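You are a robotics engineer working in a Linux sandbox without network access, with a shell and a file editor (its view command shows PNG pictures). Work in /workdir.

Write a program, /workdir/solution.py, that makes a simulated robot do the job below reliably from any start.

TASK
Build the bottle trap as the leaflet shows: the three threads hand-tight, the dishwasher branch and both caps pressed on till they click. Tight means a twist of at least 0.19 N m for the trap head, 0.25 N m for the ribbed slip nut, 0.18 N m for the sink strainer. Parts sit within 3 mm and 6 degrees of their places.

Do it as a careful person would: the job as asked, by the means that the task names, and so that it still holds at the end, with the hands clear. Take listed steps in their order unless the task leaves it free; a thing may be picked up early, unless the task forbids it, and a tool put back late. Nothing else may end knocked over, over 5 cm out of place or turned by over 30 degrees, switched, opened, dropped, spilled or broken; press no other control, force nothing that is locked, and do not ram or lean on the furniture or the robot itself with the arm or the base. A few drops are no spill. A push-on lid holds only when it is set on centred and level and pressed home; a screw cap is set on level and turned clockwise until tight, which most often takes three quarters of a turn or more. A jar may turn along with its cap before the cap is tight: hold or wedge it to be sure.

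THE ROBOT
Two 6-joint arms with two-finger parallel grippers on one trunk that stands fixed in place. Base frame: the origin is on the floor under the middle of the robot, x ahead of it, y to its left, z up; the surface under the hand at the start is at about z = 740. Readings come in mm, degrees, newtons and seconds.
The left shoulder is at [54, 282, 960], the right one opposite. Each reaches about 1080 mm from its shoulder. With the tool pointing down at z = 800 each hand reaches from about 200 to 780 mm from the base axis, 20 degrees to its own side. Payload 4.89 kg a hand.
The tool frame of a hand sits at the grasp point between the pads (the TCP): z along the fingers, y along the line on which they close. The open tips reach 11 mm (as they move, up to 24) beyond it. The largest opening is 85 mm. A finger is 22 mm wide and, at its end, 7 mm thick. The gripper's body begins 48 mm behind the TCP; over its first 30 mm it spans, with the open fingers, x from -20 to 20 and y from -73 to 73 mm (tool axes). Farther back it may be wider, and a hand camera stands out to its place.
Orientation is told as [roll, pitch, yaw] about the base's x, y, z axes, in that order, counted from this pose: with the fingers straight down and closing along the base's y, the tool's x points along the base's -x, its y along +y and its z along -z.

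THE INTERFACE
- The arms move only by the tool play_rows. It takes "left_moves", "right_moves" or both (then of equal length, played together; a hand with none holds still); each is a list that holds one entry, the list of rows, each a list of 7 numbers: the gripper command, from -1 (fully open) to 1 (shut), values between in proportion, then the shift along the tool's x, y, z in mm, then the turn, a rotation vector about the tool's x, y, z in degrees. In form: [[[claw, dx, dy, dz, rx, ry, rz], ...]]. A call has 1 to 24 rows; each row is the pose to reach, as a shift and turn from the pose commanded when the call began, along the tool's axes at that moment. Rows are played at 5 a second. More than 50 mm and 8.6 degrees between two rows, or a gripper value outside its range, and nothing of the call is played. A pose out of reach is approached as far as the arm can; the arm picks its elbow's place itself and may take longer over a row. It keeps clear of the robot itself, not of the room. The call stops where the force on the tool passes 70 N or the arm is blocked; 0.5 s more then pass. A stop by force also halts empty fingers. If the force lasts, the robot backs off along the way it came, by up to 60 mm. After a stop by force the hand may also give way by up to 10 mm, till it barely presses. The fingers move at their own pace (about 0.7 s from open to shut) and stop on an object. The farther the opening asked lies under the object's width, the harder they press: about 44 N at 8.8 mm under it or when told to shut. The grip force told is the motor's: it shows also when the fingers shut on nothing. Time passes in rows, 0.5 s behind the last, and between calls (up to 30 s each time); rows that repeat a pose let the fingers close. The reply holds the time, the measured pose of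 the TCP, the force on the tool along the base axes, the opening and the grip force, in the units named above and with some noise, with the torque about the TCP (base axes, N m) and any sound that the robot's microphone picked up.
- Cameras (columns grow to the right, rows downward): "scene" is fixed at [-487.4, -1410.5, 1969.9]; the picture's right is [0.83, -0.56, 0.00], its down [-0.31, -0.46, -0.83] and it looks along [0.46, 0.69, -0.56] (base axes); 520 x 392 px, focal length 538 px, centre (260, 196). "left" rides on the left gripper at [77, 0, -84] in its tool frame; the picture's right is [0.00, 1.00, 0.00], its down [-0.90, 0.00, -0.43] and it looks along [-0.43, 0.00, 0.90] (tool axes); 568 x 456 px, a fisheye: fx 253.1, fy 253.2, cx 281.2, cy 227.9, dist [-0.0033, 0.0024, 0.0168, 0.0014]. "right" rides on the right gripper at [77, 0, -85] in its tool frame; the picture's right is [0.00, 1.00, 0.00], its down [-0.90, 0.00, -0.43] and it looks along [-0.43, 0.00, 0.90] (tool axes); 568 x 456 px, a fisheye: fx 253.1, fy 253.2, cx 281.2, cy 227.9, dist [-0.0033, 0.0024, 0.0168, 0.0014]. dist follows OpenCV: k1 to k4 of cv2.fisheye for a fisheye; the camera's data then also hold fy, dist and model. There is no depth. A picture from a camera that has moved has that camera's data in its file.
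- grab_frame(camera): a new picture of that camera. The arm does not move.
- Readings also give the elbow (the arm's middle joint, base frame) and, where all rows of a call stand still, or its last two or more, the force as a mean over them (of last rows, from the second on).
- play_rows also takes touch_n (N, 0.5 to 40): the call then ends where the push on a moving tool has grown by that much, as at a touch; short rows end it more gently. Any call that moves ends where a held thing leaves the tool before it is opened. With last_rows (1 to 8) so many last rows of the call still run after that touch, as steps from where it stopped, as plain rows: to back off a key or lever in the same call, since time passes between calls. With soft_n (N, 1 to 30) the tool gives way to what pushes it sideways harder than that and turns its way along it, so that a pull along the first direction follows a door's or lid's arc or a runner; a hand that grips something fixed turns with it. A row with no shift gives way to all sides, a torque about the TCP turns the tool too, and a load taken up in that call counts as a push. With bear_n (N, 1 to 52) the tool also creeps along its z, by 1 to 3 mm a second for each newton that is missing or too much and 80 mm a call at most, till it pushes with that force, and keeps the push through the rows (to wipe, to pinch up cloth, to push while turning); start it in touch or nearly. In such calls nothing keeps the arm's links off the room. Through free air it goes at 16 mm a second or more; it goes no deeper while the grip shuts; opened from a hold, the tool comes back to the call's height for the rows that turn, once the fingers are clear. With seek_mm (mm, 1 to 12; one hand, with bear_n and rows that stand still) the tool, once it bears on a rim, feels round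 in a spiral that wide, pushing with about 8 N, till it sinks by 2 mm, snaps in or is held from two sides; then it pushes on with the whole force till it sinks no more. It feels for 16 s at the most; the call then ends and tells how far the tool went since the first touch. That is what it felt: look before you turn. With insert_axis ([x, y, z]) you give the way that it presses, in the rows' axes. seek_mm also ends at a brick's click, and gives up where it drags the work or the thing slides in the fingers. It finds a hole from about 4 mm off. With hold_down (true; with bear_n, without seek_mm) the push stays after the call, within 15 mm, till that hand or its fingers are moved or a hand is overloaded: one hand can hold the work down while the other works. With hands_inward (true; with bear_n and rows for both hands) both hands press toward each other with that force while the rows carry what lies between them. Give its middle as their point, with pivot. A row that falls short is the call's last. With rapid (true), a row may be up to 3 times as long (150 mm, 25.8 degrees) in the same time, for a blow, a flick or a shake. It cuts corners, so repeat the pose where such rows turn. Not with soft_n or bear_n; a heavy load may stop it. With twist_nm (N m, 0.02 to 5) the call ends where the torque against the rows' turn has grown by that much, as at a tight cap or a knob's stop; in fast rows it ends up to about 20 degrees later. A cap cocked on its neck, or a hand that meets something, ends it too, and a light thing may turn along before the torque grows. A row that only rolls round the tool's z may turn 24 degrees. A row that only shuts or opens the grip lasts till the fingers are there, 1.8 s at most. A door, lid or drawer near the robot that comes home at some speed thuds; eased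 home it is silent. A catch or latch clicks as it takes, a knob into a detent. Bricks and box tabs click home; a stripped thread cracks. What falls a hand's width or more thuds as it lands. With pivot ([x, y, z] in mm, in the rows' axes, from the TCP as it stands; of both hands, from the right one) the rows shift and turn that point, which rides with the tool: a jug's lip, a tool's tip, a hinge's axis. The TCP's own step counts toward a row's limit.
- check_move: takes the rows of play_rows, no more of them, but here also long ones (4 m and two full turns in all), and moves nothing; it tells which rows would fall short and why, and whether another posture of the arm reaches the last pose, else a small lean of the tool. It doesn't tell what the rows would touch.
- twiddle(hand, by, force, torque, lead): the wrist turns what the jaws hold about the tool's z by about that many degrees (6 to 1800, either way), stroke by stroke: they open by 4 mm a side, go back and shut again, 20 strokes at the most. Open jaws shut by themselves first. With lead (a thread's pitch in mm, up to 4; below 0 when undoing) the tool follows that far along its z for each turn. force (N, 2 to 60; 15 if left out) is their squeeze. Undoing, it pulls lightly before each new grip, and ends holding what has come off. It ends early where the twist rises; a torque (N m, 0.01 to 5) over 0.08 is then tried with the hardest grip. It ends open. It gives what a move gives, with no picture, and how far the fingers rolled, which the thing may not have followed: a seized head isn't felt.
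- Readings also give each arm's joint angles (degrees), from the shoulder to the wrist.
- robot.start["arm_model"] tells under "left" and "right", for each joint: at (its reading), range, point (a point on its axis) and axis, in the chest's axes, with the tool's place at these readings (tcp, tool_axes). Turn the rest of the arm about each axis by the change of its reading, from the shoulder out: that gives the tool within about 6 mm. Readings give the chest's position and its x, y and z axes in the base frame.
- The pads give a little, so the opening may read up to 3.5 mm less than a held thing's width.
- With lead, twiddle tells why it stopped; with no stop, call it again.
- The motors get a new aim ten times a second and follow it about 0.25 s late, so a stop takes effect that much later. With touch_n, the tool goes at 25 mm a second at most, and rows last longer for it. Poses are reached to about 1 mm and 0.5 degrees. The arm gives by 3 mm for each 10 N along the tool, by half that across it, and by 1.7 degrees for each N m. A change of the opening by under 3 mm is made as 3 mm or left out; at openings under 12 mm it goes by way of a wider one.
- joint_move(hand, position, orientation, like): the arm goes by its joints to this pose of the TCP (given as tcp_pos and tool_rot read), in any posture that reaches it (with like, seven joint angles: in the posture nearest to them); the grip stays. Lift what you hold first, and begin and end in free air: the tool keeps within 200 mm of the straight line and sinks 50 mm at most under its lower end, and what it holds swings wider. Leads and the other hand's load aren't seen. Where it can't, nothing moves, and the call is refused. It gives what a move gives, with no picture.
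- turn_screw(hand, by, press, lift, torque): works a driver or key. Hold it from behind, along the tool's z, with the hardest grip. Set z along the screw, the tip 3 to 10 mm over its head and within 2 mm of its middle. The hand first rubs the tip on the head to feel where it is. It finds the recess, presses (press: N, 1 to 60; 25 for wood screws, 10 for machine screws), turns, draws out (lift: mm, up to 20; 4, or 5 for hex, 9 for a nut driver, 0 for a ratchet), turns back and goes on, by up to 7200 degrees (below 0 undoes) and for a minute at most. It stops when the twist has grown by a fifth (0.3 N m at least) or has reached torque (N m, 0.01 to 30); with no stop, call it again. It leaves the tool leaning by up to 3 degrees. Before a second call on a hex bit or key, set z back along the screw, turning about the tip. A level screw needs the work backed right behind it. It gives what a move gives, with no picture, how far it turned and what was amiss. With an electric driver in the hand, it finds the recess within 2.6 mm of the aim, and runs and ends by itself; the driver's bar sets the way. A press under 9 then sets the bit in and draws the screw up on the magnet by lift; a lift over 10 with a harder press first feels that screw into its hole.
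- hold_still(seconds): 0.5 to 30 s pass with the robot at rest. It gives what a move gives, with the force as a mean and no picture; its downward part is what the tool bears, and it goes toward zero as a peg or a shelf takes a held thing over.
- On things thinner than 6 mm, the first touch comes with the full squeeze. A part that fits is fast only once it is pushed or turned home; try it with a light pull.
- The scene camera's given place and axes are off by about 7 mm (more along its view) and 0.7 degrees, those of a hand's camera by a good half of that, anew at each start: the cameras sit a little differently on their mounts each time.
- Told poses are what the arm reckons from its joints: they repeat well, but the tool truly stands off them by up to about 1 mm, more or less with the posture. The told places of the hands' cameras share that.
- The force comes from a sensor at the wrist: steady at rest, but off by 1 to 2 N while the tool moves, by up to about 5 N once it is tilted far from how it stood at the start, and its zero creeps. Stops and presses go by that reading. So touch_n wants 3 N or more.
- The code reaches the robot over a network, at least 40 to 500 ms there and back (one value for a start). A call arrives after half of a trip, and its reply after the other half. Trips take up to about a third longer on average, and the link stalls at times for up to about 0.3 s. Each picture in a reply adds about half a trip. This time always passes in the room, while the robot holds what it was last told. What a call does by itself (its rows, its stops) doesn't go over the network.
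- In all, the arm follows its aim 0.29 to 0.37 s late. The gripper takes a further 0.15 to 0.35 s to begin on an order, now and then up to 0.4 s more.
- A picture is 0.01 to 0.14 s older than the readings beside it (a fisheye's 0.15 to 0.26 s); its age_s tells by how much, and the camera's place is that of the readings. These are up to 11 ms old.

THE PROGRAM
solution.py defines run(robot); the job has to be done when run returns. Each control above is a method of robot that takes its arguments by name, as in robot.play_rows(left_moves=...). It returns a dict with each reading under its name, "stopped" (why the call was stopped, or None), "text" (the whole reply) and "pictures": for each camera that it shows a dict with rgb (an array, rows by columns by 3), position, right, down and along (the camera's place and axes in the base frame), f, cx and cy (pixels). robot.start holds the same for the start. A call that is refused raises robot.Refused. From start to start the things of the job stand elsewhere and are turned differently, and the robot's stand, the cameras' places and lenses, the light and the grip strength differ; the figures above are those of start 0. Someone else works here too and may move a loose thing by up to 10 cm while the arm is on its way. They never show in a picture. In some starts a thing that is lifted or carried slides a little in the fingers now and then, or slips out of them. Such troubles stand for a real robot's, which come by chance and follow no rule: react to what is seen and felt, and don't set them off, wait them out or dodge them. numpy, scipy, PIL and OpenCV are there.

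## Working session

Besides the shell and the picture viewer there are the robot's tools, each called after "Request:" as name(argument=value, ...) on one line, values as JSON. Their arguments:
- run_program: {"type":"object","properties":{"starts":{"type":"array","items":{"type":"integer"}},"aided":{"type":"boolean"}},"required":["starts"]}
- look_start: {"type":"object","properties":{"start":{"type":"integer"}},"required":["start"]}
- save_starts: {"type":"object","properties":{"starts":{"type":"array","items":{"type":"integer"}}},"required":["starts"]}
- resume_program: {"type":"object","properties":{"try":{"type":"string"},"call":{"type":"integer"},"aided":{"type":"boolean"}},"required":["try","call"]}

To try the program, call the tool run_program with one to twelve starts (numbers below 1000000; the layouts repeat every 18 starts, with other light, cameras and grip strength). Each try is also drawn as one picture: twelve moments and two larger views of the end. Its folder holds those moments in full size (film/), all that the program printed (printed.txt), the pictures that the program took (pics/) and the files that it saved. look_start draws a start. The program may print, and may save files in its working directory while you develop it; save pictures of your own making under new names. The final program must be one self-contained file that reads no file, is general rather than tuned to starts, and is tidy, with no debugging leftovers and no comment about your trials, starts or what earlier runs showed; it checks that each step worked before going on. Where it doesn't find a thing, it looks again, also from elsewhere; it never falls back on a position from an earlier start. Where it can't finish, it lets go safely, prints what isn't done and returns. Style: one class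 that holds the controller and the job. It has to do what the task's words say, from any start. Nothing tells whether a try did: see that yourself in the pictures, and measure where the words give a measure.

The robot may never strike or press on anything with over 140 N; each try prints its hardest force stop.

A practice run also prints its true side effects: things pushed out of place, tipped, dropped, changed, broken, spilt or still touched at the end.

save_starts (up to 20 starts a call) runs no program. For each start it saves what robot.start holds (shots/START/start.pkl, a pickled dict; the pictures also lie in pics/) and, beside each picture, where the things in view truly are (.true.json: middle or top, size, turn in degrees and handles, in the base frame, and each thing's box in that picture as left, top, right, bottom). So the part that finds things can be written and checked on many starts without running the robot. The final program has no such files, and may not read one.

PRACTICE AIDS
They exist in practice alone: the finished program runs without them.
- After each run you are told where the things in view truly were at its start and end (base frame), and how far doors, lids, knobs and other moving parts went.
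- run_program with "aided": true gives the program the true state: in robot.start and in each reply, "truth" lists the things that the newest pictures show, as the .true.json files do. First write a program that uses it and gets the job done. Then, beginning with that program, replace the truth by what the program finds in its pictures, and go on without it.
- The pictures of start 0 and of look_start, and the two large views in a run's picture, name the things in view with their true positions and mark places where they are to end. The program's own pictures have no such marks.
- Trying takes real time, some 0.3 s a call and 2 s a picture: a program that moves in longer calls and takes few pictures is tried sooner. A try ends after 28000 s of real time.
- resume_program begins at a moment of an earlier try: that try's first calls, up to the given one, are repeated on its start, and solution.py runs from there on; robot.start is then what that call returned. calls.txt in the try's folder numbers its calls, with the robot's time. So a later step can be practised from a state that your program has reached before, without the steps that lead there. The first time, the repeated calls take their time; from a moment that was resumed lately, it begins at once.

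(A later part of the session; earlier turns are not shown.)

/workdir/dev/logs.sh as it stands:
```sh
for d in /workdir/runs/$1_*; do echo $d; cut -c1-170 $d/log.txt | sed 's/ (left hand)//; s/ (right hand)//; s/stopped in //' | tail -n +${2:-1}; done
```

Request:
run_program(starts=[216,217,220,221,222,223,224,225,226,229,232,233], aided=true)

```text
start 216: the program ran to its end; ended at 1853 s after 865 calls; force stops 0; side effects: none; picture: runs/030_start216/film.png
truly, at the start (base frame, mm): catch cup middle [507.0, 309.0, 785.0], turned 24.0 degrees; bowl seal middle [445.0, 400.0, 763.0], turned -90.0 degrees; vent float middle [685.0, 401.0, 764.0], turned 49.0 degrees; dip tube middle [540.0, -320.0, 756.0], turned -180.0 degrees; slip washer middle [435.0, 10.0, 764.0], turned -90.0 degrees; strainer gasket middle [535.0, -150.0, 763.0], turned -90.0 degrees; strainer insert middle [606.0, -58.0, 770.0], turned 10.0 degrees; trap head middle [536.0, 435.0, 775.0], turned 105.0 degrees; vent cap middle [631.0, 344.0, 765.0], turned -127.0 degrees; ribbed slip nut middle [417.0, -65.0, 763.0], turned -35.0 degrees; dishwasher branch middle [531.0, -16.0, 779.0], turned 75.0 degrees; spigot cap middle [429.0, -216.0, 750.0], turned -71.0 degrees; sink strainer middle [635.0, 10.0, 772.0], turned -90.0 degrees; yellow dish towel middle [770.0, -341.0, 769.0], its own corners [[883.0, -395.0, 746.0], [785.0, -349.0, 741.0], [691.0, -293.0, 741.0], [800.0, -280.0, 741.0]], 16% lying open; leaflet middle [789.0, 150.0, 885.0], turned -90.0 degrees; trap bowl stand middle [585.0, 150.0, 791.0], turned -90.0 degrees
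truly, at the end (base frame, mm): dip tube middle [585.0, 150.0, 860.0], turned -127.0 degrees; strainer gasket middle [435.0, 125.0, 799.0], turned -80.0 degrees; strainer insert middle [606.0, -57.0, 770.0], turned 10.0 degrees; trap head middle [585.0, 119.0, 857.0], turned -90.0 degrees; vent cap middle [585.0, 87.0, 893.0], turned -113.0 degrees; ribbed slip nut middle [585.0, 151.0, 896.0], turned -172.0 degrees; dishwasher branch middle [432.0, 145.0, 779.0], turned -82.0 degrees; spigot cap middle [427.0, 181.0, 800.0], turned -122.0 degrees; sink strainer middle [435.0, 125.0, 813.0], turned -124.0 degrees; trap bowl stand middle [585.0, 151.0, 791.0], turned -90.0 degrees
The dishwasher branch: it slipped out of the fingers.
The dishwasher branch is not home yet.
The dishwasher branch: it slipped out of the fingers.
The dishwasher branch is not home yet.
The dishwasher branch: it slipped out of the fingers.
The dishwasher branch is not home yet.
The sink strainer: it slipped out of the fingers.
Stopped: the sink strainer is not to be found.
Not done: sink strainer, strainer insert.

start 217: the program ran to its end; ended at 1825 s after 788 calls; force stops 0; side effects: none; picture: runs/030_start217/film.png
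truly, at the start (base frame, mm): catch cup middle [600.0, 238.0, 785.0], turned 97.0 degrees; bowl seal middle [495.0, 350.0, 763.0], turned -90.0 degrees; vent float middle [726.0, 357.0, 764.0], turned 72.0 degrees; dip tube middle [688.0, -285.0, 822.0], turned -58.0 degrees; slip washer middle [485.0, -40.0, 764.0], turned -90.0 degrees; strainer gasket middle [585.0, -200.0, 763.0], turned -90.0 degrees; strainer insert middle [701.0, -124.0, 770.0], turned -115.0 degrees; trap head middle [625.0, 398.0, 775.0], turned 93.0 degrees; vent cap middle [561.0, 330.0, 765.0], turned 179.0 degrees; ribbed slip nut middle [457.0, -114.0, 763.0], turned 58.0 degrees; dishwasher branch middle [497.0, 70.0, 779.0], turned -134.0 degrees; spigot cap middle [639.0, -239.0, 762.0], turned -104.0 degrees; sink strainer middle [617.0, -15.0, 772.0], turned -87.0 degrees; leaflet middle [839.0, 100.0, 885.0], turned -90.0 degrees; trap bowl stand middle [635.0, 100.0, 791.0], turned -90.0 degrees; trap parts board middle [690.0, 100.0, 761.0], turned -90.0 degrees
truly, at the end (base frame, mm): catch cup middle [636.0, 100.0, 807.0], turned -40.0 degrees; dip tube middle [636.0, 100.0, 859.0], turned -151.0 degrees; slip washer middle [636.0, 100.0, 898.0], turned -45.0 degrees; strainer gasket middle [636.0, 100.0, 972.0], turned -89.0 degrees; strainer insert middle [636.0, 100.0, 996.0], turned 14.0 degrees; trap head middle [636.0, 68.0, 857.0], turned -90.0 degrees; vent cap middle [636.0, 36.0, 893.0], turned 179.0 degrees; ribbed slip nut middle [636.0, 100.0, 896.0], turned 160.0 degrees; dishwasher branch middle [635.0, 120.0, 951.0], turned -89.0 degrees; spigot cap middle [635.0, 156.0, 972.0], turned 46.0 degrees; sink strainer middle [636.0, 100.0, 979.0], turned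 8.0 degrees
The strainer insert: it slipped out of the fingers.
The strainer insert: it does not go on to its seat.
The bottle trap is built.

start 220: the program ran to its end; ended at 1272 s after 682 calls; force stops 0; side effects: none; picture: runs/030_start220/film.png
truly, at the start (base frame, mm): catch cup middle [499.0, 63.0, 785.0], turned 131.0 degrees; bowl seal middle [445.0, 200.0, 763.0], turned -90.0 degrees; vent float middle [673.0, 188.0, 764.0], turned -96.0 degrees; dip tube middle [548.0, -429.0, 822.0], turned -139.0 degrees; slip washer middle [435.0, -190.0, 764.0], turned -90.0 degrees; strainer gasket middle [535.0, -350.0, 763.0], turned -90.0 degrees; strainer insert middle [610.0, -274.0, 770.0], turned -15.0 degrees; trap head middle [613.0, 125.0, 775.0], turned 82.0 degrees; vent cap middle [457.0, 292.0, 765.0], turned 150.0 degrees; ribbed slip nut middle [421.0, -31.0, 763.0], turned -16.0 degrees; dishwasher branch middle [535.0, -240.0, 779.0], turned -90.0 degrees; spigot cap middle [392.0, -377.0, 762.0], turned -148.0 degrees; sink strainer middle [635.0, -190.0, 772.0], turned -90.0 degrees; trap bowl stand middle [585.0, -50.0, 791.0], turned -90.0 degrees; leaflet middle [789.0, -50.0, 885.0], turned -90.0 degrees; trap parts board middle [640.0, -50.0, 761.0], turned -90.0 degrees
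truly, at the end (base frame, mm): catch cup middle [585.0, -50.0, 807.0], turned -137.0 degrees; dip tube middle [585.0, -49.0, 859.0], turned 15.0 degrees; slip washer middle [585.0, -49.0, 898.0], turned -45.0 degrees; strainer gasket middle [585.0, -49.0, 972.0], turned -82.0 degrees; strainer insert middle [586.0, -49.0, 996.0], turned 106.0 degrees; trap head middle [585.0, -81.0, 857.0], turned -90.0 degrees; vent cap middle [585.0, -114.0, 893.0], turned 29.0 degrees; ribbed slip nut middle [585.0, -50.0, 896.0], turned -52.0 degrees; dishwasher branch middle [584.0, -29.0, 951.0], turned -89.0 degrees; spigot cap middle [584.0, 7.0, 972.0], turned 158.0 degrees; sink strainer middle [585.0, -49.0, 979.0], turned 107.0 degrees; orange t-shirt middle [759.0, 422.0, 772.0], its own corners (two of the hem, then the upper outer ends) [[755.0, 501.0, 741.0], [763.0, 429.0, 741.0], [661.0, 373.0, 741.0], [836.0, 477.0, 741.0]], the middle of its top edge [737.0, 339.0, 745.0], 20% lying open
The bottle trap is built.

start 221: the program ran to its end; ended at 1495 s after 743 calls; force stops 0; side effects: none; picture: runs/030_start221/film.png
truly, at the start (base frame, mm): catch cup middle [527.0, 114.0, 785.0], turned 162.0 degrees; bowl seal middle [445.0, 250.0, 763.0], turned -90.0 degrees; vent float middle [642.0, 200.0, 764.0], turned 118.0 degrees; dip tube middle [558.0, -373.0, 822.0], turned -107.0 degrees; slip washer middle [435.0, -140.0, 764.0], turned -90.0 degrees; strainer gasket middle [535.0, -300.0, 763.0], turned -90.0 degrees; strainer insert middle [424.0, -209.0, 770.0], turned 66.0 degrees; trap head middle [449.0, 354.0, 772.0], turned -152.0 degrees; vent cap middle [626.0, 376.0, 755.0], turned -11.0 degrees; ribbed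 slip nut middle [420.0, 18.0, 763.0], turned 75.0 degrees; dishwasher branch middle [535.0, -190.0, 779.0], turned -90.0 degrees; spigot cap middle [460.0, -400.0, 750.0], turned -96.0 degrees; sink strainer middle [635.0, -140.0, 772.0], turned -90.0 degrees; leaflet middle [789.0, 0.0, 885.0], turned -90.0 degrees; trap bowl stand middle [585.0, 0.0, 791.0], turned -90.0 degrees; trap parts board middle [640.0, 0.0, 761.0], turned -90.0 degrees
truly, at the end (base frame, mm): catch cup middle [586.0, -1.0, 807.0], turned 135.0 degrees; dip tube middle [585.0, -1.0, 859.0], turned 45.0 degrees; slip washer middle [586.0, -1.0, 898.0], turned -45.0 degrees; strainer gasket middle [586.0, -1.0, 972.0], turned 153.0 degrees; strainer insert middle [585.0, 0.0, 996.0], turned -172.0 degrees; trap head middle [587.0, -32.0, 857.0], turned -88.0 degrees; vent cap middle [588.0, -65.0, 893.0], turned 132.0 degrees; ribbed slip nut middle [586.0, -1.0, 896.0], turned 163.0 degrees; dishwasher branch middle [585.0, 20.0, 951.0], turned -89.0 degrees; spigot cap middle [584.0, 55.0, 972.0], turned 44.0 degrees; sink strainer middle [585.0, -1.0, 979.0], turned -142.0 degrees
The bottle trap is built.

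start 222: the program ran to its end; ended at 1470 s after 754 calls; force stops 0; side effects: none; picture: runs/030_start222/film.png
truly, at the start (base frame, mm): catch cup middle [637.0, 175.0, 785.0], turned -95.0 degrees; bowl seal middle [545.0, 300.0, 763.0], turned -90.0 degrees; vent float middle [752.0, 251.0, 764.0], turned -75.0 degrees; dip tube middle [701.0, -323.0, 822.0], turned 152.0 degrees; slip washer middle [535.0, -90.0, 764.0], turned -90.0 degrees; strainer gasket middle [635.0, -250.0, 763.0], turned -90.0 degrees; strainer insert middle [678.0, -160.0, 770.0], turned -11.0 degrees; trap head middle [625.0, 412.0, 771.0], turned 95.0 degrees; vent cap middle [736.0, 343.0, 765.0], turned -96.0 degrees; ribbed slip nut middle [600.0, -179.0, 763.0], turned -52.0 degrees; dishwasher branch middle [572.0, 66.0, 779.0], turned -78.0 degrees; spigot cap middle [537.0, -286.0, 762.0], turned -148.0 degrees; sink strainer middle [703.0, -76.0, 772.0], turned 4.0 degrees; trap bowl stand middle [685.0, 50.0, 791.0], turned -90.0 degrees; trap parts board middle [740.0, 50.0, 761.0], turned -90.0 degrees; leaflet middle [889.0, 50.0, 885.0], turned -90.0 degrees
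truly, at the end (base frame, mm): dip tube middle [685.0, 50.0, 859.0], turned -114.0 degrees; slip washer middle [686.0, 50.0, 898.0], turned -90.0 degrees; strainer gasket middle [685.0, 50.0, 972.0], turned -97.0 degrees; strainer insert middle [686.0, 51.0, 996.0], turned 23.0 degrees; trap head middle [685.0, 19.0, 857.0], turned -90.0 degrees; vent cap middle [685.0, -13.0, 893.0], turned 26.0 degrees; ribbed slip nut middle [685.0, 51.0, 896.0], turned 62.0 degrees; dishwasher branch middle [685.0, 71.0, 951.0], turned -90.0 degrees; spigot cap middle [685.0, 106.0, 972.0], turned 139.0 degrees; sink strainer middle [685.0, 50.0, 979.0], turned 86.0 degrees
The dip tube: it slipped out of the fingers.
The sink strainer: it slipped out of the fingers.
The sink strainer is not home yet.
The sink strainer: it slipped out of the fingers.
The sink strainer is not home yet.
The bottle trap is built.

start 223: the program ran to its end; ended at 1608 s after 777 calls; force stops 0; side effects: none; picture: runs/030_start223/film.png
truly, at the start (base frame, mm): catch cup middle [589.0, 54.0, 785.0], turned -16.0 degrees; bowl seal middle [545.0, 200.0, 763.0], turned -90.0 degrees; vent float middle [756.0, 185.0, 764.0], turned 21.0 degrees; dip tube middle [637.0, -447.0, 822.0], turned 134.0 degrees; slip washer middle [535.0, -190.0, 764.0], turned -90.0 degrees; strainer gasket middle [635.0, -350.0, 763.0], turned -90.0 degrees; strainer insert middle [735.0, -270.0, 770.0], turned -90.0 degrees; trap head middle [645.0, 199.0, 789.0], turned -90.0 degrees; vent cap middle [658.0, 358.0, 753.0], turned 106.0 degrees; ribbed slip nut middle [567.0, -275.0, 763.0], turned -90.0 degrees; dishwasher branch middle [635.0, -240.0, 779.0], turned -90.0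 degrees; spigot cap middle [547.0, -425.0, 752.0], turned -174.0 degrees; sink strainer middle [731.0, -180.0, 772.0], turned -147.0 degrees; trap bowl stand middle [685.0, -50.0, 791.0], turned -90.0 degrees; trap parts board middle [740.0, -50.0, 761.0], turned -90.0 degrees; leaflet middle [889.0, -50.0, 885.0], turned -90.0 degrees
truly, at the end (base frame, mm): catch cup middle [685.0, -49.0, 807.0], turned -169.0 degrees; dip tube middle [686.0, -50.0, 859.0], turned 24.0 degrees; slip washer middle [686.0, -49.0, 898.0], turned -75.0 degrees; strainer gasket middle [686.0, -50.0, 972.0], turned -96.0 degrees; strainer insert middle [686.0, -49.0, 996.0], turned -19.0 degrees; trap head middle [685.0, -81.0, 857.0], turned -90.0 degrees; vent cap middle [685.0, -113.0, 893.0], turned 119.0 degrees; ribbed slip nut middle [685.0, -49.0, 896.0], turned -3.0 degrees; dishwasher branch middle [686.0, -29.0, 951.0], turned -90.0 degrees; spigot cap middle [686.0, 6.0, 972.0], turned -132.0 degrees; sink strainer middle [686.0, -50.0, 979.0], turned -72.0 degrees
The vent cap: it is no longer where it was.
The vent cap: it is no longer where it was.
The sink strainer: it slipped out of the fingers.
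The sink strainer is not home yet.
The bottle trap is built.

start 224: the program ran to its end; ended at 503 s after 225 calls; force stops 0; side effects: none; picture: runs/030_start224/film.png
truly, at the start (base frame, mm): catch cup middle [448.0, 160.0, 785.0], turned 123.0 degrees; bowl seal middle [495.0, 300.0, 763.0], turned -90.0 degrees; vent float middle [693.0, 243.0, 764.0], turned -7.0 degrees; dip tube middle [488.0, -336.0, 822.0], turned -49.0 degrees; slip washer middle [485.0, -90.0, 764.0], turned -90.0 degrees; strainer gasket middle [585.0, -250.0, 763.0], turned -90.0 degrees; strainer insert middle [685.0, -170.0, 770.0], turned -90.0 degrees; trap head middle [605.0, 248.0, 775.0], turned 138.0 degrees; vent cap middle [513.0, 373.0, 765.0], turned 101.0 degrees; ribbed slip nut middle [460.0, -180.0, 763.0], turned -135.0 degrees; dishwasher branch middle [549.0, -102.0, 779.0], turned -90.0 degrees; spigot cap middle [557.0, -328.0, 752.0], turned -173.0 degrees; sink strainer middle [525.0, 0.0, 772.0], turned 139.0 degrees; trap bowl stand middle [635.0, 50.0, 791.0], turned -90.0 degrees; trap parts board middle [690.0, 50.0, 761.0], turned -90.0 degrees; leaflet middle [839.0, 50.0, 885.0], turned -90.0 degrees
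truly, at the end (base frame, mm): catch cup middle [635.0, 50.0, 807.0], turned -129.0 degrees; bowl seal middle [635.0, 50.0, 833.0], turned 131.0 degrees; vent float middle [693.0, 243.0, 764.0], turned -6.0 degrees; dip tube middle [488.0, -336.0, 822.0], turned -49.0 degrees; slip washer middle [485.0, -90.0, 764.0], turned -90.0 degrees; strainer gasket middle [585.0, -250.0, 763.0], turned -90.0 degrees; strainer insert middle [685.0, -170.0, 770.0], turned -90.0 degrees; trap head middle [605.0, 248.0, 775.0], turned 138.0 degrees; vent cap middle [513.0, 373.0, 765.0], turned 101.0 degrees; ribbed slip nut middle [460.0, -180.0, 763.0], turned -135.0 degrees; dishwasher branch middle [549.0, -102.0, 779.0], turned -90.0 degrees; spigot cap middle [557.0, -328.0, 752.0], turned -173.0 degrees; sink strainer middle [525.0, 0.0, 772.0], turned 140.0 degrees
The trap head: there is no room to take it.
The trap head: there is no room to take it.
The trap head: there is no room to take it.
The trap head: there is no room to take it.
The trap head: there is no room to take it.
The trap head: there is no room to take it.
The trap head: there is no room to take it.
The trap head: there is no room to take it.
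The trap head: there is no room to take it.
The trap head: there is no room to take it.
Stopped: the trap head would not go on.
Not done: trap head, vent float, vent cap, dip tube, slip washer, ribbed slip nut, dishwasher branch, spigot cap, strainer gasket, sink strainer, strainer insert.

start 225: the program ran to its end; ended at 1156 s after 605 calls; force stops 0; side effects: none; picture: runs/030_start225/film.png
truly, at the start (base frame, mm): catch cup middle [697.0, 123.0, 785.0], turned 176.0 degrees; bowl seal middle [645.0, 250.0, 763.0], turned -90.0 degrees; vent float middle [881.0, 235.0, 764.0], turned -167.0 degrees; dip tube middle [813.0, -454.0, 756.0], turned -179.0 degrees; slip washer middle [635.0, -140.0, 764.0], turned -90.0 degrees; strainer gasket middle [735.0, -300.0, 763.0], turned -90.0 degrees; strainer insert middle [821.0, -212.0, 770.0], turned 47.0 degrees; trap head middle [795.0, 167.0, 775.0], turned -13.0 degrees; vent cap middle [817.0, 328.0, 765.0], turned -85.0 degrees; ribbed slip nut middle [627.0, -244.0, 763.0], turned -112.0 degrees; dishwasher branch middle [735.0, -190.0, 779.0], turned -90.0 degrees; spigot cap middle [656.0, -343.0, 762.0], turned 114.0 degrees; sink strainer middle [835.0, -140.0, 772.0], turned -90.0 degrees; trap bowl stand middle [785.0, 0.0, 791.0], turned -90.0 degrees; trap parts board middle [840.0, 0.0, 761.0], turned -90.0 degrees
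truly, at the end (base frame, mm): dip tube middle [786.0, -1.0, 859.0], turned 22.0 degrees; strainer gasket middle [735.0, -300.0, 763.0], turned -90.0 degrees; strainer insert middle [821.0, -212.0, 770.0], turned 47.0 degrees; trap head middle [787.0, -32.0, 857.0], turned -87.0 degrees; vent cap middle [789.0, -64.0, 893.0], turned -103.0 degrees; ribbed slip nut middle [786.0, 0.0, 896.0], turned 120.0 degrees; dishwasher branch middle [844.0, 84.0, 775.0], turned 57.0 degrees; spigot cap middle [656.0, -343.0, 762.0], turned 114.0 degrees; sink strainer middle [835.0, -140.0, 772.0], turned -90.0 degrees
The dishwasher branch: it slipped out of the fingers.
The dishwasher branch: it is not on the trap.
The dishwasher branch: there is no room to take it.
The dishwasher branch: there is no room to take it.
The dishwasher branch: there is no room to take it.
The dishwasher branch: there is no room to take it.
The dishwasher branch: there is no room to take it.
The dishwasher branch: there is no room to take it.
The dishwasher branch: there is no room to take it.
The dishwasher branch: there is no room to take it.
Stopped: the dishwasher branch would not go on.
Not done: dishwasher branch, spigot cap, strainer gasket, sink strainer, strainer insert.

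start 226: the program ran to its end; ended at 1378 s after 751 calls; force stops 0; side effects: none; picture: runs/030_start226/film.png
truly, at the start (base frame, mm): catch cup middle [586.0, 157.0, 785.0], turned -75.0 degrees; bowl seal middle [595.0, 300.0, 763.0], turned -90.0 degrees; vent float middle [792.0, 326.0, 764.0], turned -70.0 degrees; dip tube middle [619.0, -297.0, 834.0], turned -25.0 degrees; slip washer middle [585.0, -90.0, 764.0], turned -90.0 degrees; strainer gasket middle [685.0, -250.0, 763.0], turned -90.0 degrees; strainer insert middle [796.0, -171.0, 770.0], turned 44.0 degrees; trap head middle [714.0, 242.0, 775.0], turned 174.0 degrees; vent cap middle [693.0, 392.0, 765.0], turned -66.0 degrees; ribbed slip nut middle [617.0, -182.0, 763.0], turned 109.0 degrees; dishwasher branch middle [600.0, 55.0, 779.0], turned -77.0 degrees; spigot cap middle [781.0, -332.0, 750.0], turned 148.0 degrees; sink strainer middle [785.0, -90.0, 772.0], turned -90.0 degrees; trap bowl stand middle [735.0, 50.0, 791.0], turned -90.0 degrees; trap parts board middle [790.0, 50.0, 761.0], turned -90.0 degrees; leaflet middle [939.0, 50.0, 885.0], turned -90.0 degrees
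truly, at the end (base frame, mm): dip tube middle [736.0, 51.0, 859.0], turned 168.0 degrees; strainer gasket middle [735.0, 51.0, 972.0], turned -25.0 degrees; strainer insert middle [736.0, 52.0, 996.0], turned -13.0 degrees; trap head middle [736.0, 19.0, 857.0], turned -89.0 degrees; vent cap middle [736.0, -14.0, 893.0], turned -67.0 degrees; ribbed slip nut middle [735.0, 50.0, 896.0], turned -164.0 degrees; dishwasher branch middle [734.0, 71.0, 951.0], turned -87.0 degrees; spigot cap middle [733.0, 107.0, 972.0], turned -166.0 degrees; sink strainer middle [736.0, 51.0, 979.0], turned 41.0 degrees
The bowl seal: it did not come up with the hand.
The bottle trap is built.

start 229: the program ran to its end; ended at 1228 s after 662 calls; force stops 0; side effects: none; picture: runs/030_start229/film.png
truly, at the start (base frame, mm): catch cup middle [576.0, 73.0, 785.0], turned 65.0 degrees; bowl seal middle [545.0, 200.0, 763.0], turned -90.0 degrees; vent float middle [765.0, 163.0, 764.0], turned 36.0 degrees; dip tube middle [564.0, -350.0, 834.0], turned -42.0 degrees; slip washer middle [535.0, -190.0, 764.0], turned -90.0 degrees; strainer gasket middle [635.0, -350.0, 763.0], turned -90.0 degrees; strainer insert middle [735.0, -270.0, 770.0], turned -90.0 degrees; trap head middle [645.0, 199.0, 789.0], turned -90.0 degrees; vent cap middle [708.0, 215.0, 765.0], turned -180.0 degrees; ribbed slip nut middle [532.0, -125.0, 763.0], turned -16.0 degrees; dishwasher branch middle [627.0, -202.0, 779.0], turned 17.0 degrees; spigot cap middle [565.0, -420.0, 750.0], turned 75.0 degrees; sink strainer middle [735.0, -190.0, 772.0], turned -90.0 degrees; trap bowl stand middle [685.0, -50.0, 791.0], turned -90.0 degrees; trap parts board middle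 [740.0, -50.0, 761.0], turned -90.0 degrees; yellow dish towel middle [870.0, -541.0, 769.0], its own corners [[983.0, -594.0, 746.0], [885.0, -549.0, 741.0], [792.0, -493.0, 741.0], [900.0, -479.0, 741.0]], 16% lying open
truly, at the end (base frame, mm): dip tube middle [685.0, -50.0, 859.0], turned -140.0 degrees; slip washer middle [685.0, -50.0, 898.0], turned -136.0 degrees; strainer gasket middle [685.0, -50.0, 972.0], turned -93.0 degrees; strainer insert middle [686.0, -49.0, 996.0], turned 12.0 degrees; trap head middle [686.0, -81.0, 857.0], turned -89.0 degrees; vent cap middle [686.0, -113.0, 893.0], turned -178.0 degrees; ribbed slip nut middle [685.0, -49.0, 896.0], turned -37.0 degrees; dishwasher branch middle [685.0, -29.0, 951.0], turned -88.0 degrees; spigot cap middle [683.0, 6.0, 972.0], turned 7.0 degrees; sink strainer middle [685.0, -50.0, 979.0], turned -141.0 degrees
The slip washer: it does not show in the hand as it was taken.
The bottle trap is built.

start 232: the program ran to its end; ended at 1444 s after 678 calls; force stops 0; side effects: none; picture: runs/030_start232/film.png
truly, at the start (base frame, mm): catch cup middle [449.0, 253.0, 785.0], turned -169.0 degrees; bowl seal middle [495.0, 350.0, 763.0], turned -90.0 degrees; vent float middle [698.0, 283.0, 764.0], turned 35.0 degrees; dip tube middle [490.0, -277.0, 822.0], turned 129.0 degrees; slip washer middle [485.0, -40.0, 764.0], turned -90.0 degrees; strainer gasket middle [585.0, -200.0, 763.0], turned -90.0 degrees; strainer insert middle [685.0, -120.0, 770.0], turned -90.0 degrees; trap head middle [581.0, 360.0, 775.0], turned 88.0 degrees; vent cap middle [656.0, 424.0, 765.0], turned 12.0 degrees; ribbed slip nut middle [453.0, 33.0, 763.0], turned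 -142.0 degrees; dishwasher branch middle [578.0, -37.0, 779.0], turned -87.0 degrees; spigot cap middle [605.0, -293.0, 750.0], turned -38.0 degrees; sink strainer middle [516.0, 157.0, 772.0], turned 134.0 degrees; leaflet middle [839.0, 100.0, 885.0], turned -90.0 degrees; trap bowl stand middle [635.0, 100.0, 791.0], turned -90.0 degrees; orange t-shirt middle [809.0, 572.0, 772.0], its own corners (two of the hem, then the upper outer ends) [[805.0, 651.0, 741.0], [813.0, 579.0, 741.0], [711.0, 523.0, 741.0], [886.0, 627.0, 741.0]], the middle of its top edge [787.0, 488.0, 745.0], 20% lying open
truly, at the end (base frame, mm): catch cup middle [636.0, 101.0, 807.0], turned 49.0 degrees; dip tube middle [636.0, 100.0, 859.0], turned -85.0 degrees; slip washer middle [636.0, 101.0, 898.0], turned -149.0 degrees; strainer gasket middle [636.0, 100.0, 972.0], turned -89.0 degrees; strainer insert middle [635.0, 101.0, 996.0], turned 24.0 degrees; trap head middle [635.0, 69.0, 857.0], turned -90.0 degrees; vent cap middle [635.0, 36.0, 893.0], turned -122.0 degrees; ribbed slip nut middle [635.0, 100.0, 896.0], turned -42.0 degrees; dishwasher branch middle [635.0, 121.0, 951.0], turned -89.0 degrees; spigot cap middle [634.0, 156.0, 972.0], turned -106.0 degrees; sink strainer middle [636.0, 100.0, 979.0], turned -132.0 degrees
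The bottle trap is built.

start 233: the program ran to its end; ended at 1419 s after 722 calls; force stops 0; side effects: none; picture: runs/030_start233/film.png
truly, at the start (base frame, mm): catch cup middle [568.0, 183.0, 785.0], turned 66.0 degrees; bowl seal middle [595.0, 400.0, 763.0], turned -90.0 degrees; vent float middle [823.0, 386.0, 764.0], turned 60.0 degrees; dip tube middle [768.0, -189.0, 834.0], turned 31.0 degrees; slip washer middle [585.0, 10.0, 764.0], turned -90.0 degrees; strainer gasket middle [685.0, -150.0, 763.0], turned -90.0 degrees; strainer insert middle [565.0, 96.0, 770.0], turned -117.0 degrees; trap head middle [759.0, 424.0, 775.0], turned -96.0 degrees; vent cap middle [718.0, 516.0, 758.0], turned -12.0 degrees; ribbed slip nut middle [601.0, -72.0, 763.0], turned 4.0 degrees; dishwasher branch middle [685.0, -40.0, 779.0], turned -90.0 degrees; spigot cap middle [536.0, -183.0, 762.0], turned -155.0 degrees; sink strainer middle [780.0, 25.0, 772.0], turned -116.0 degrees; trap bowl stand middle [735.0, 150.0, 791.0], turned -90.0 degrees; trap parts board middle [790.0, 150.0, 761.0], turned -90.0 degrees; leaflet middle [939.0, 150.0, 885.0], turned -90.0 degrees
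truly, at the end (base frame, mm): dip tube middle [735.0, 149.0, 859.0], turned 32.0 degrees; strainer gasket middle [685.0, -150.0, 763.0], turned -90.0 degrees; strainer insert middle [565.0, 96.0, 770.0], turned -117.0 degrees; trap head middle [735.0, 118.0, 857.0], turned -90.0 degrees; vent cap middle [735.0, 86.0, 893.0], turned 157.0 degrees; ribbed slip nut middle [735.0, 150.0, 896.0], turned -148.0 degrees; dishwasher branch middle [734.0, 170.0, 951.0], turned -88.0 degrees; spigot cap middle [536.0, -183.0, 762.0], turned -155.0 degrees; sink strainer middle [600.0, 223.0, 772.0], turned -116.0 degrees
The vent float: it slipped out of the fingers.
The dip tube: it slipped out of the fingers.
The dip tube: it slipped out of the fingers.
Stopped: the spigot cap is not to be found.
Not done: spigot cap, strainer gasket, sink strainer, strainer insert.
```

```bash
cd /workdir; cp dev/sol.py dev/sol_v1.py; awk '/^== /{p=($0~/branch/)} p' runs/030_start216/log.txt | sed 's/the commanded.*//' | cut -c1-135 | head -34; echo; for s in 222 223; do awk '/^== /{p=($0~/sink/)} p' runs/030_start$s/log.txt | sed 's/the commanded.*//' | cut -c1-135 | head -20; done
```

```text
== dishwasher branch call 447 pic 68 t=968.6
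  located q=0.78+0.75 err=-0.2,-0.5,0.3 t0/0 y-105.0/75.0
  grip room=18 slant=0 w=47.8 g=47.5/29.6 F=0.3,0.1,-0.7
  lineup held d=-0.2,0.7,0.0 tilt=0.0 true d=-0,1,1 t0 seat d=0.1,0.5 sup=0.75,0.71,0.70,0.75 tint=0.55
  lowered z=172.9 want 173.2 touch F=0.0,-0.4,-0.2 
  push False False tips=207.6
  push True False tips=215.3
   STOP 499 stopped in row 7 (right hand): the held thing left the tool; 
!! The dishwasher branch: it slipped out of the fingers.
  inspect False d=0.9,-0.5,1.2 t=2.7 sup=0.79 tint=0.91 err=-0.5,0.2,0.0 t0/3 y98.5/-82.0 [921.0, 980.0]
!! The dishwasher branch is not home yet.
  push True False tips=215.3
   STOP 525 stopped in row 5 (right hand): the held thing left the tool; 
!! The dishwasher branch: it slipped out of the fingers.
  inspect False d=0.6,-0.4,1.2 t=3.4 sup=0.70 tint=0.92 err=-0.5,-1.1,0.0 t0/3 y98.6/-82.0 [921.0, 980.0]
!! The dishwasher branch is not home yet.
  push True False tips=215.4
   STOP 551 stopped in row 6 (right hand): the held thing left the tool; 
!! The dishwasher branch: it slipped out of the fingers.
  inspect False d=0.4,0.5,1.2 t=3.3 sup=0.58 tint=0.89 err=-0.4,-0.6,1.0 t0/5 y98.1/-82.0 [919.0, 981.0]
!! The dishwasher branch is not home yet.
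  push True False tips=215.2
  inspect True d=0.1,1.3,0.5 t=2.4 sup=0.48 tint=0.85 err=-0.1,-1.2,1.0 t0/7 y99.5/-82.0 [917.0, 982.0]

== sink strainer call 124 pic 26 t=231.3
  located q=0.76+0.61 err=0.2,0.7,0.1 t0/0
  grip room=20 slant=0 w=57.8 g=57.8/28.4 F=-0.3,-0.6,1.1
  put down sink strainer -30,150,-0 lean 0 dz=0.7
== sink strainer call 588 pic 91 t=1135.3
  located q=0.52+0.59 err=0.6,0.2,0.2 t0/0
  grip room=20 slant=0 w=57.8 g=57.8/29.3 F=-0.4,-0.6,0.8
  lineup held d=0.5,-0.6,0.0 tilt=0.0 true d=1,-0,-0 t0 seat d=-0.6,-0.2 sup=0.60,0.54,0.55,0.84 tint=-0.17
  lowered z=213.5 want 213 touch F=-0.7,-0.9,-1.6 
   STOP 623 stopped in row 2 (left hand): the held thing left the tool; 
!! The sink strainer: it slipped out of the fingers.
  inspect False d=0.5,-0.1,5.0 t=0.3 sup=0.67 tint=0.39 err=0.5,0.8,0.0 t0/0 [964.0, 1004.0]
!! The sink strainer is not home yet.
  grip room=20 slant=0 w=57.8 g=57.4/27.8 F=-0.6,-0.6,0.2
   STOP 665 stopped in row 7 (left hand): the held thing left the tool; 
!! The sink strainer: it slipped out of the fingers.
  inspect False d=0.5,-0.1,2.4 t=0.2 sup=0.65 tint=0.42 err=0.2,-0.6,-1.9 t0/0 [961.0, 1001.0]
!! The sink strainer is not home yet.
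  grip room=20 slant=0 w=57.8 g=57.8/28.1 F=-0.2,-0.7,0.4
  stroke 328 tot 377 stop Mz=-0.19 z=205.3
== sink strainer call 125 pic 26 t=237.4
  located q=0.74+0.60 err=0.6,0.4,0.3 t0/0
  grip room=20 slant=0 w=57.8 g=57.0/33.4 F=1.1,-1.0,0.8
  put down sink strainer -150,-15,-0 lean 0 dz=0.6
== sink strainer call 647 pic 102 t=1338.5
  located q=0.58+0.59 err=0.9,0.3,0.4 t0/0
  grip room=20 slant=0 w=57.8 g=57.7/36.9 F=1.0,-1.6,1.6
  lineup held d=-0.0,-0.4,0.0 tilt=0.0 true d=1,0,0 t0 seat d=-0.9,-0.1 sup=0.59,0.51,0.52,0.88 tint=-0.21
  lowered z=213.0 want 213 touch F=0.3,-0.8,-1.5 
   STOP 691 stopped in row 2 (left hand): the held thing left the tool; 
!! The sink strainer: it slipped out of the fingers.
  inspect False d=0.3,-0.5,2.4 t=0.2 sup=0.63 tint=0.42 err=-0.3,0.1,-2.9 t0/0 [962.0, 1002.0]
!! The sink strainer is not home yet.
  grip room=20 slant=0 w=57.8 g=57.7/36.1 F=1.2,-1.2,1.4
  stroke 286 tot 492 stop Mz=-0.27 z=205.5
  stroke 2 tot 493 stop Mz=-0.05 z=206.7
  inspect True d=0.3,-0.6,-0.0 t=0.7 sup=0.65 tint=0.50 err=0.5,0.9,-0.0 t0/0 [959.0, 999.0]
```

```bash
cd /workdir && wc -l dev/src/*.py && cat dev/src/3_motion.py
```

```text
  188 dev/src/1_model.py
   88 dev/src/2_parts.py
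  142 dev/src/3_motion.py
  215 dev/src/4_vision.py
  106 dev/src/5_room.py
  154 dev/src/6_find.py
  218 dev/src/7_grasp.py
  186 dev/src/8_mount.py
  137 dev/src/9_job.py
 1434 total
class TrapBuilder:
    """The controller of both arms and the job. A step that goes wrong raises RuntimeError and is tried again."""

    def __init__(self, robot):
        self.robot, self.now = robot, robot.start
        self.arms = {hand: self.arm_geometry(robot.start["arm_model"][hand]) for hand in SIDES}
        self.aim = {hand: self.pose(hand) for hand in SIDES}    # the poses commanded
        self.gap = dict.fromkeys(SIDES, 85.0)                   # the openings commanded
        self.held = dict.fromkeys(SIDES)                        # the part in the hand and its pose in the tool frame
        self.mount = {hand: np.zeros(6) for hand in SIDES}      # corrections to the cameras' places and axes
        self.wood = {}                                          # the board's colour in each camera
        self.sounds = ""
        self.planned = []                                       # rods of parts that are yet to come on the trap
        self.parts = {name: Record(**{"aim": None, "lead": 0, "mouth": None, **spec, "rods": np.array(spec["rods"], float)},
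                                   name=name, ring=spec["rests"] is LEANING, p=None, R=None, fitter=None,
                                   on=False, threaded=False, fast=False, done=False)
                      for name, spec in PARTS.items()}
        self.stand = Record(name="stand", colour="pale", p=None, R=np.eye(3),
                            rods=np.array(BOWL + [[*PLATE[i - 1], *PLATE[i], 0, 0] for i in range(4)], float))

    # ---------------------------------------------------------------- moving

    def arm_geometry(self, model):
        point, normal = np.array(model["point"]), np.array(model["axis"][1])
        upper, fore = (np.linalg.norm(np.cross(normal, point[b] - point[a])) for a, b in ((1, 3), (3, 4)))
        return Record(base=point[0] + self.now["chest position"], offset=abs((point[5] - point[0]) @ normal),
                      upper=upper, fore=fore, wrist=abs((point[6] - point[5]) @ model["axis"][5]),
                      tool=abs((model["tcp"] - point[5]) @ model["axis"][6]), range=np.delete(model["range"], 2, 0))

    def pose(self, hand):
        R = Rotation.from_euler("xyz", self.now[hand + "_tool_rot"], degrees=True).as_matrix()
        return np.array(self.now[hand + "_tcp_pos"]), R @ down(0)

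    def force(self, hand):
        return np.array(self.now[hand + "_ft_force"])

    def wrist_roll(self, hand):
        """The last joint's angle, growing with a clockwise turn of the tool."""
        return -SIDES[hand] * self.now[hand + "_joint angles"][6]

    def joints(self, hand, p, R):
        """The arm's joint angles at a pose, in the posture it works in; None if out of reach."""
        arm, side = self.arms[hand], SIDES[hand]
        wrist = p - arm.tool * R[:, 2] - arm.base
        if np.hypot(*wrist[:2]) < arm.offset + 100:
            return None
        pan = bearing(wrist) + side * np.degrees(np.arcsin(arm.offset / np.hypot(*wrist[:2])))
        out, normal = heading(pan), heading(pan + 90)
        link = unit(np.cross(R[:, 2], normal))
        end = wrist - arm.wrist * link
        cosine = ((end @ out) ** 2 + end[2] ** 2 - arm.upper ** 2 - arm.fore ** 2) / (2 * arm.upper * arm.fore)
        if abs(cosine) > 0.99:
            return None
        elbow = np.arccos(cosine)
        shoulder = np.arctan2(end @ out, end[2]) - np.arctan2(arm.fore * np.sin(elbow), arm.upper + arm.fore * cosine)
        roll = np.arctan2(R[:, 0] @ np.cross(link, R[:, 2]), -R[:, 0] @ link)
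        q = np.array([-side * pan, *np.degrees([shoulder, elbow, shoulder + elbow + np.arctan2(link[2], link @ out),
                                                np.arccos(-side * (R[:, 2] @ normal)), -side * roll])])
        return q if (q > arm.range[:, 0] + 1).all() and (q < arm.range[:, 1] - 1).all() and q[4] > 15 else None

    def reachable(self, hand, *poses):
        """Whether the arm gets to all these poses with its wrist at ease."""
        return all(q is not None and q[3] < 215 and 25 < q[4] < 155 and abs(q[5]) < ROLL_LIMIT
                   for q in (self.joints(hand, *pose) for pose in poses))

    def path(self, hand, start, goal, step=40):
        """Poses along the straight way, eased at both ends and rolling the way the wrist can; None if there is none."""
        (p0, R0), (p, R) = start, goal
        lean = rotvec(swing(R0[:, 2], R[:, 2]))
        short = rotvec((turn(lean) @ R0).T @ R)[2]
        for roll in (short, short - 360 * np.sign(short)):
            n = int(np.ceil(1.3 * max(0.1, np.linalg.norm(p - p0) / step, np.linalg.norm([*lean, roll]) / 8.4)))
            share = np.arange(n + 1) / n
            poses = [(p0 + (p - p0) * u, turn(lean, u) @ R0 @ turn(UP, roll * u))
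                     for u in share - 0.3 * np.sin(2 * np.pi * share) / (2 * np.pi)]
            q = [self.joints(hand, *pose) for pose in poses]
            if all(x is not None for x in q) and abs(np.diff(q, axis=0)).max() < 60:
                return poses[1:]
        return None

    def play(self, hand, poses, **options):
        """Plays up to 24 poses as one call. Returns why it stopped early, or None."""
        p0, R0 = self.aim[hand]
        claw = float(np.clip(1 - 2 * self.gap[hand] / 85, -1, 1))
        rows = [[claw, *(R0.T @ (p - p0)).tolist(), *rotvec(R0.T @ R).tolist()] for p, R in poses]
        try:
            self.now = self.robot.play_rows(**{hand + "_moves": [rows]}, **options)
        except self.robot.Refused as refusal:
            raise RuntimeError(f"a move was refused: {refusal}") from None
        self.sounds += self.now["text"].partition("heard")[2]
        stopped, (p, R), (q, Q) = self.now["stopped"], poses[-1], self.pose(hand)
        if stopped:
            self.aim = {each: self.pose(each) for each in SIDES}
            if "held thing" in stopped:
                raise RuntimeError("it slipped out of the fingers")
        elif "bear_n" in options:
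            self.aim[hand] = p + R[:, 2] * ((q - 0.5 * self.force(hand) - p) @ R[:, 2]), R
        elif options or np.linalg.norm(self.force(hand)) > 3:
            self.aim[hand] = p, R
        else:
            trust = 1 if np.linalg.norm(q - p) > 1.5 else 0.25 * (np.linalg.norm(p - p0) > 3)
            self.aim[hand] = p + trust * (q - p), R @ turn(rotvec(R.T @ Q), trust)
        return stopped

    def follow(self, hand, poses, **options):
        for i in range(0, len(poses), 20):
            stopped = self.play(hand, poses[i:i + 20], **options)
            if stopped and not options:
                raise RuntimeError("the arm was stopped: " + stopped)
            if stopped:
                return stopped
        return None

    def go(self, hand, p, R=None, step=40, **options):
        """Moves in a straight line, in rows of at most step mm, and comes to rest."""
        poses = self.path(hand, self.aim[hand], (p, self.aim[hand][1] if R is None else R), step)
        if poses is None:
            raise RuntimeError("a place is out of reach")
        return self.follow(hand, poses + poses[-1:], **options)

    def shift(self, hand, by, step=40, **options):
        return self.go(hand, self.aim[hand][0] + by, None, step, **options)

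    def stay(self, hand, rows=2, **options):
        return self.play(hand, [self.aim[hand]] * rows, **options)

    def roll(self, hand, degrees, rate, **options):
        """Turns clockwise about the tool's axis, by at most rate degrees a row."""
        (p, R), n = self.aim[hand], int(np.ceil(abs(degrees) / rate))
        poses = [(p, R @ turn(UP, degrees * (i + 1) / n)) for i in range(n)]
        rows = min(24, int(175 / rate))
        for i in range(0, n, rows):
            stopped = self.play(hand, [(self.aim[hand][0], Q) for _, Q in poses[i:i + rows]], **options)
            if stopped:
                return stopped
        return None

    def grip(self, hand, gap):
        self.gap[hand] = min(gap, 85)
        self.stay(hand)
        return self.now[hand + "_finger_gap"]
```

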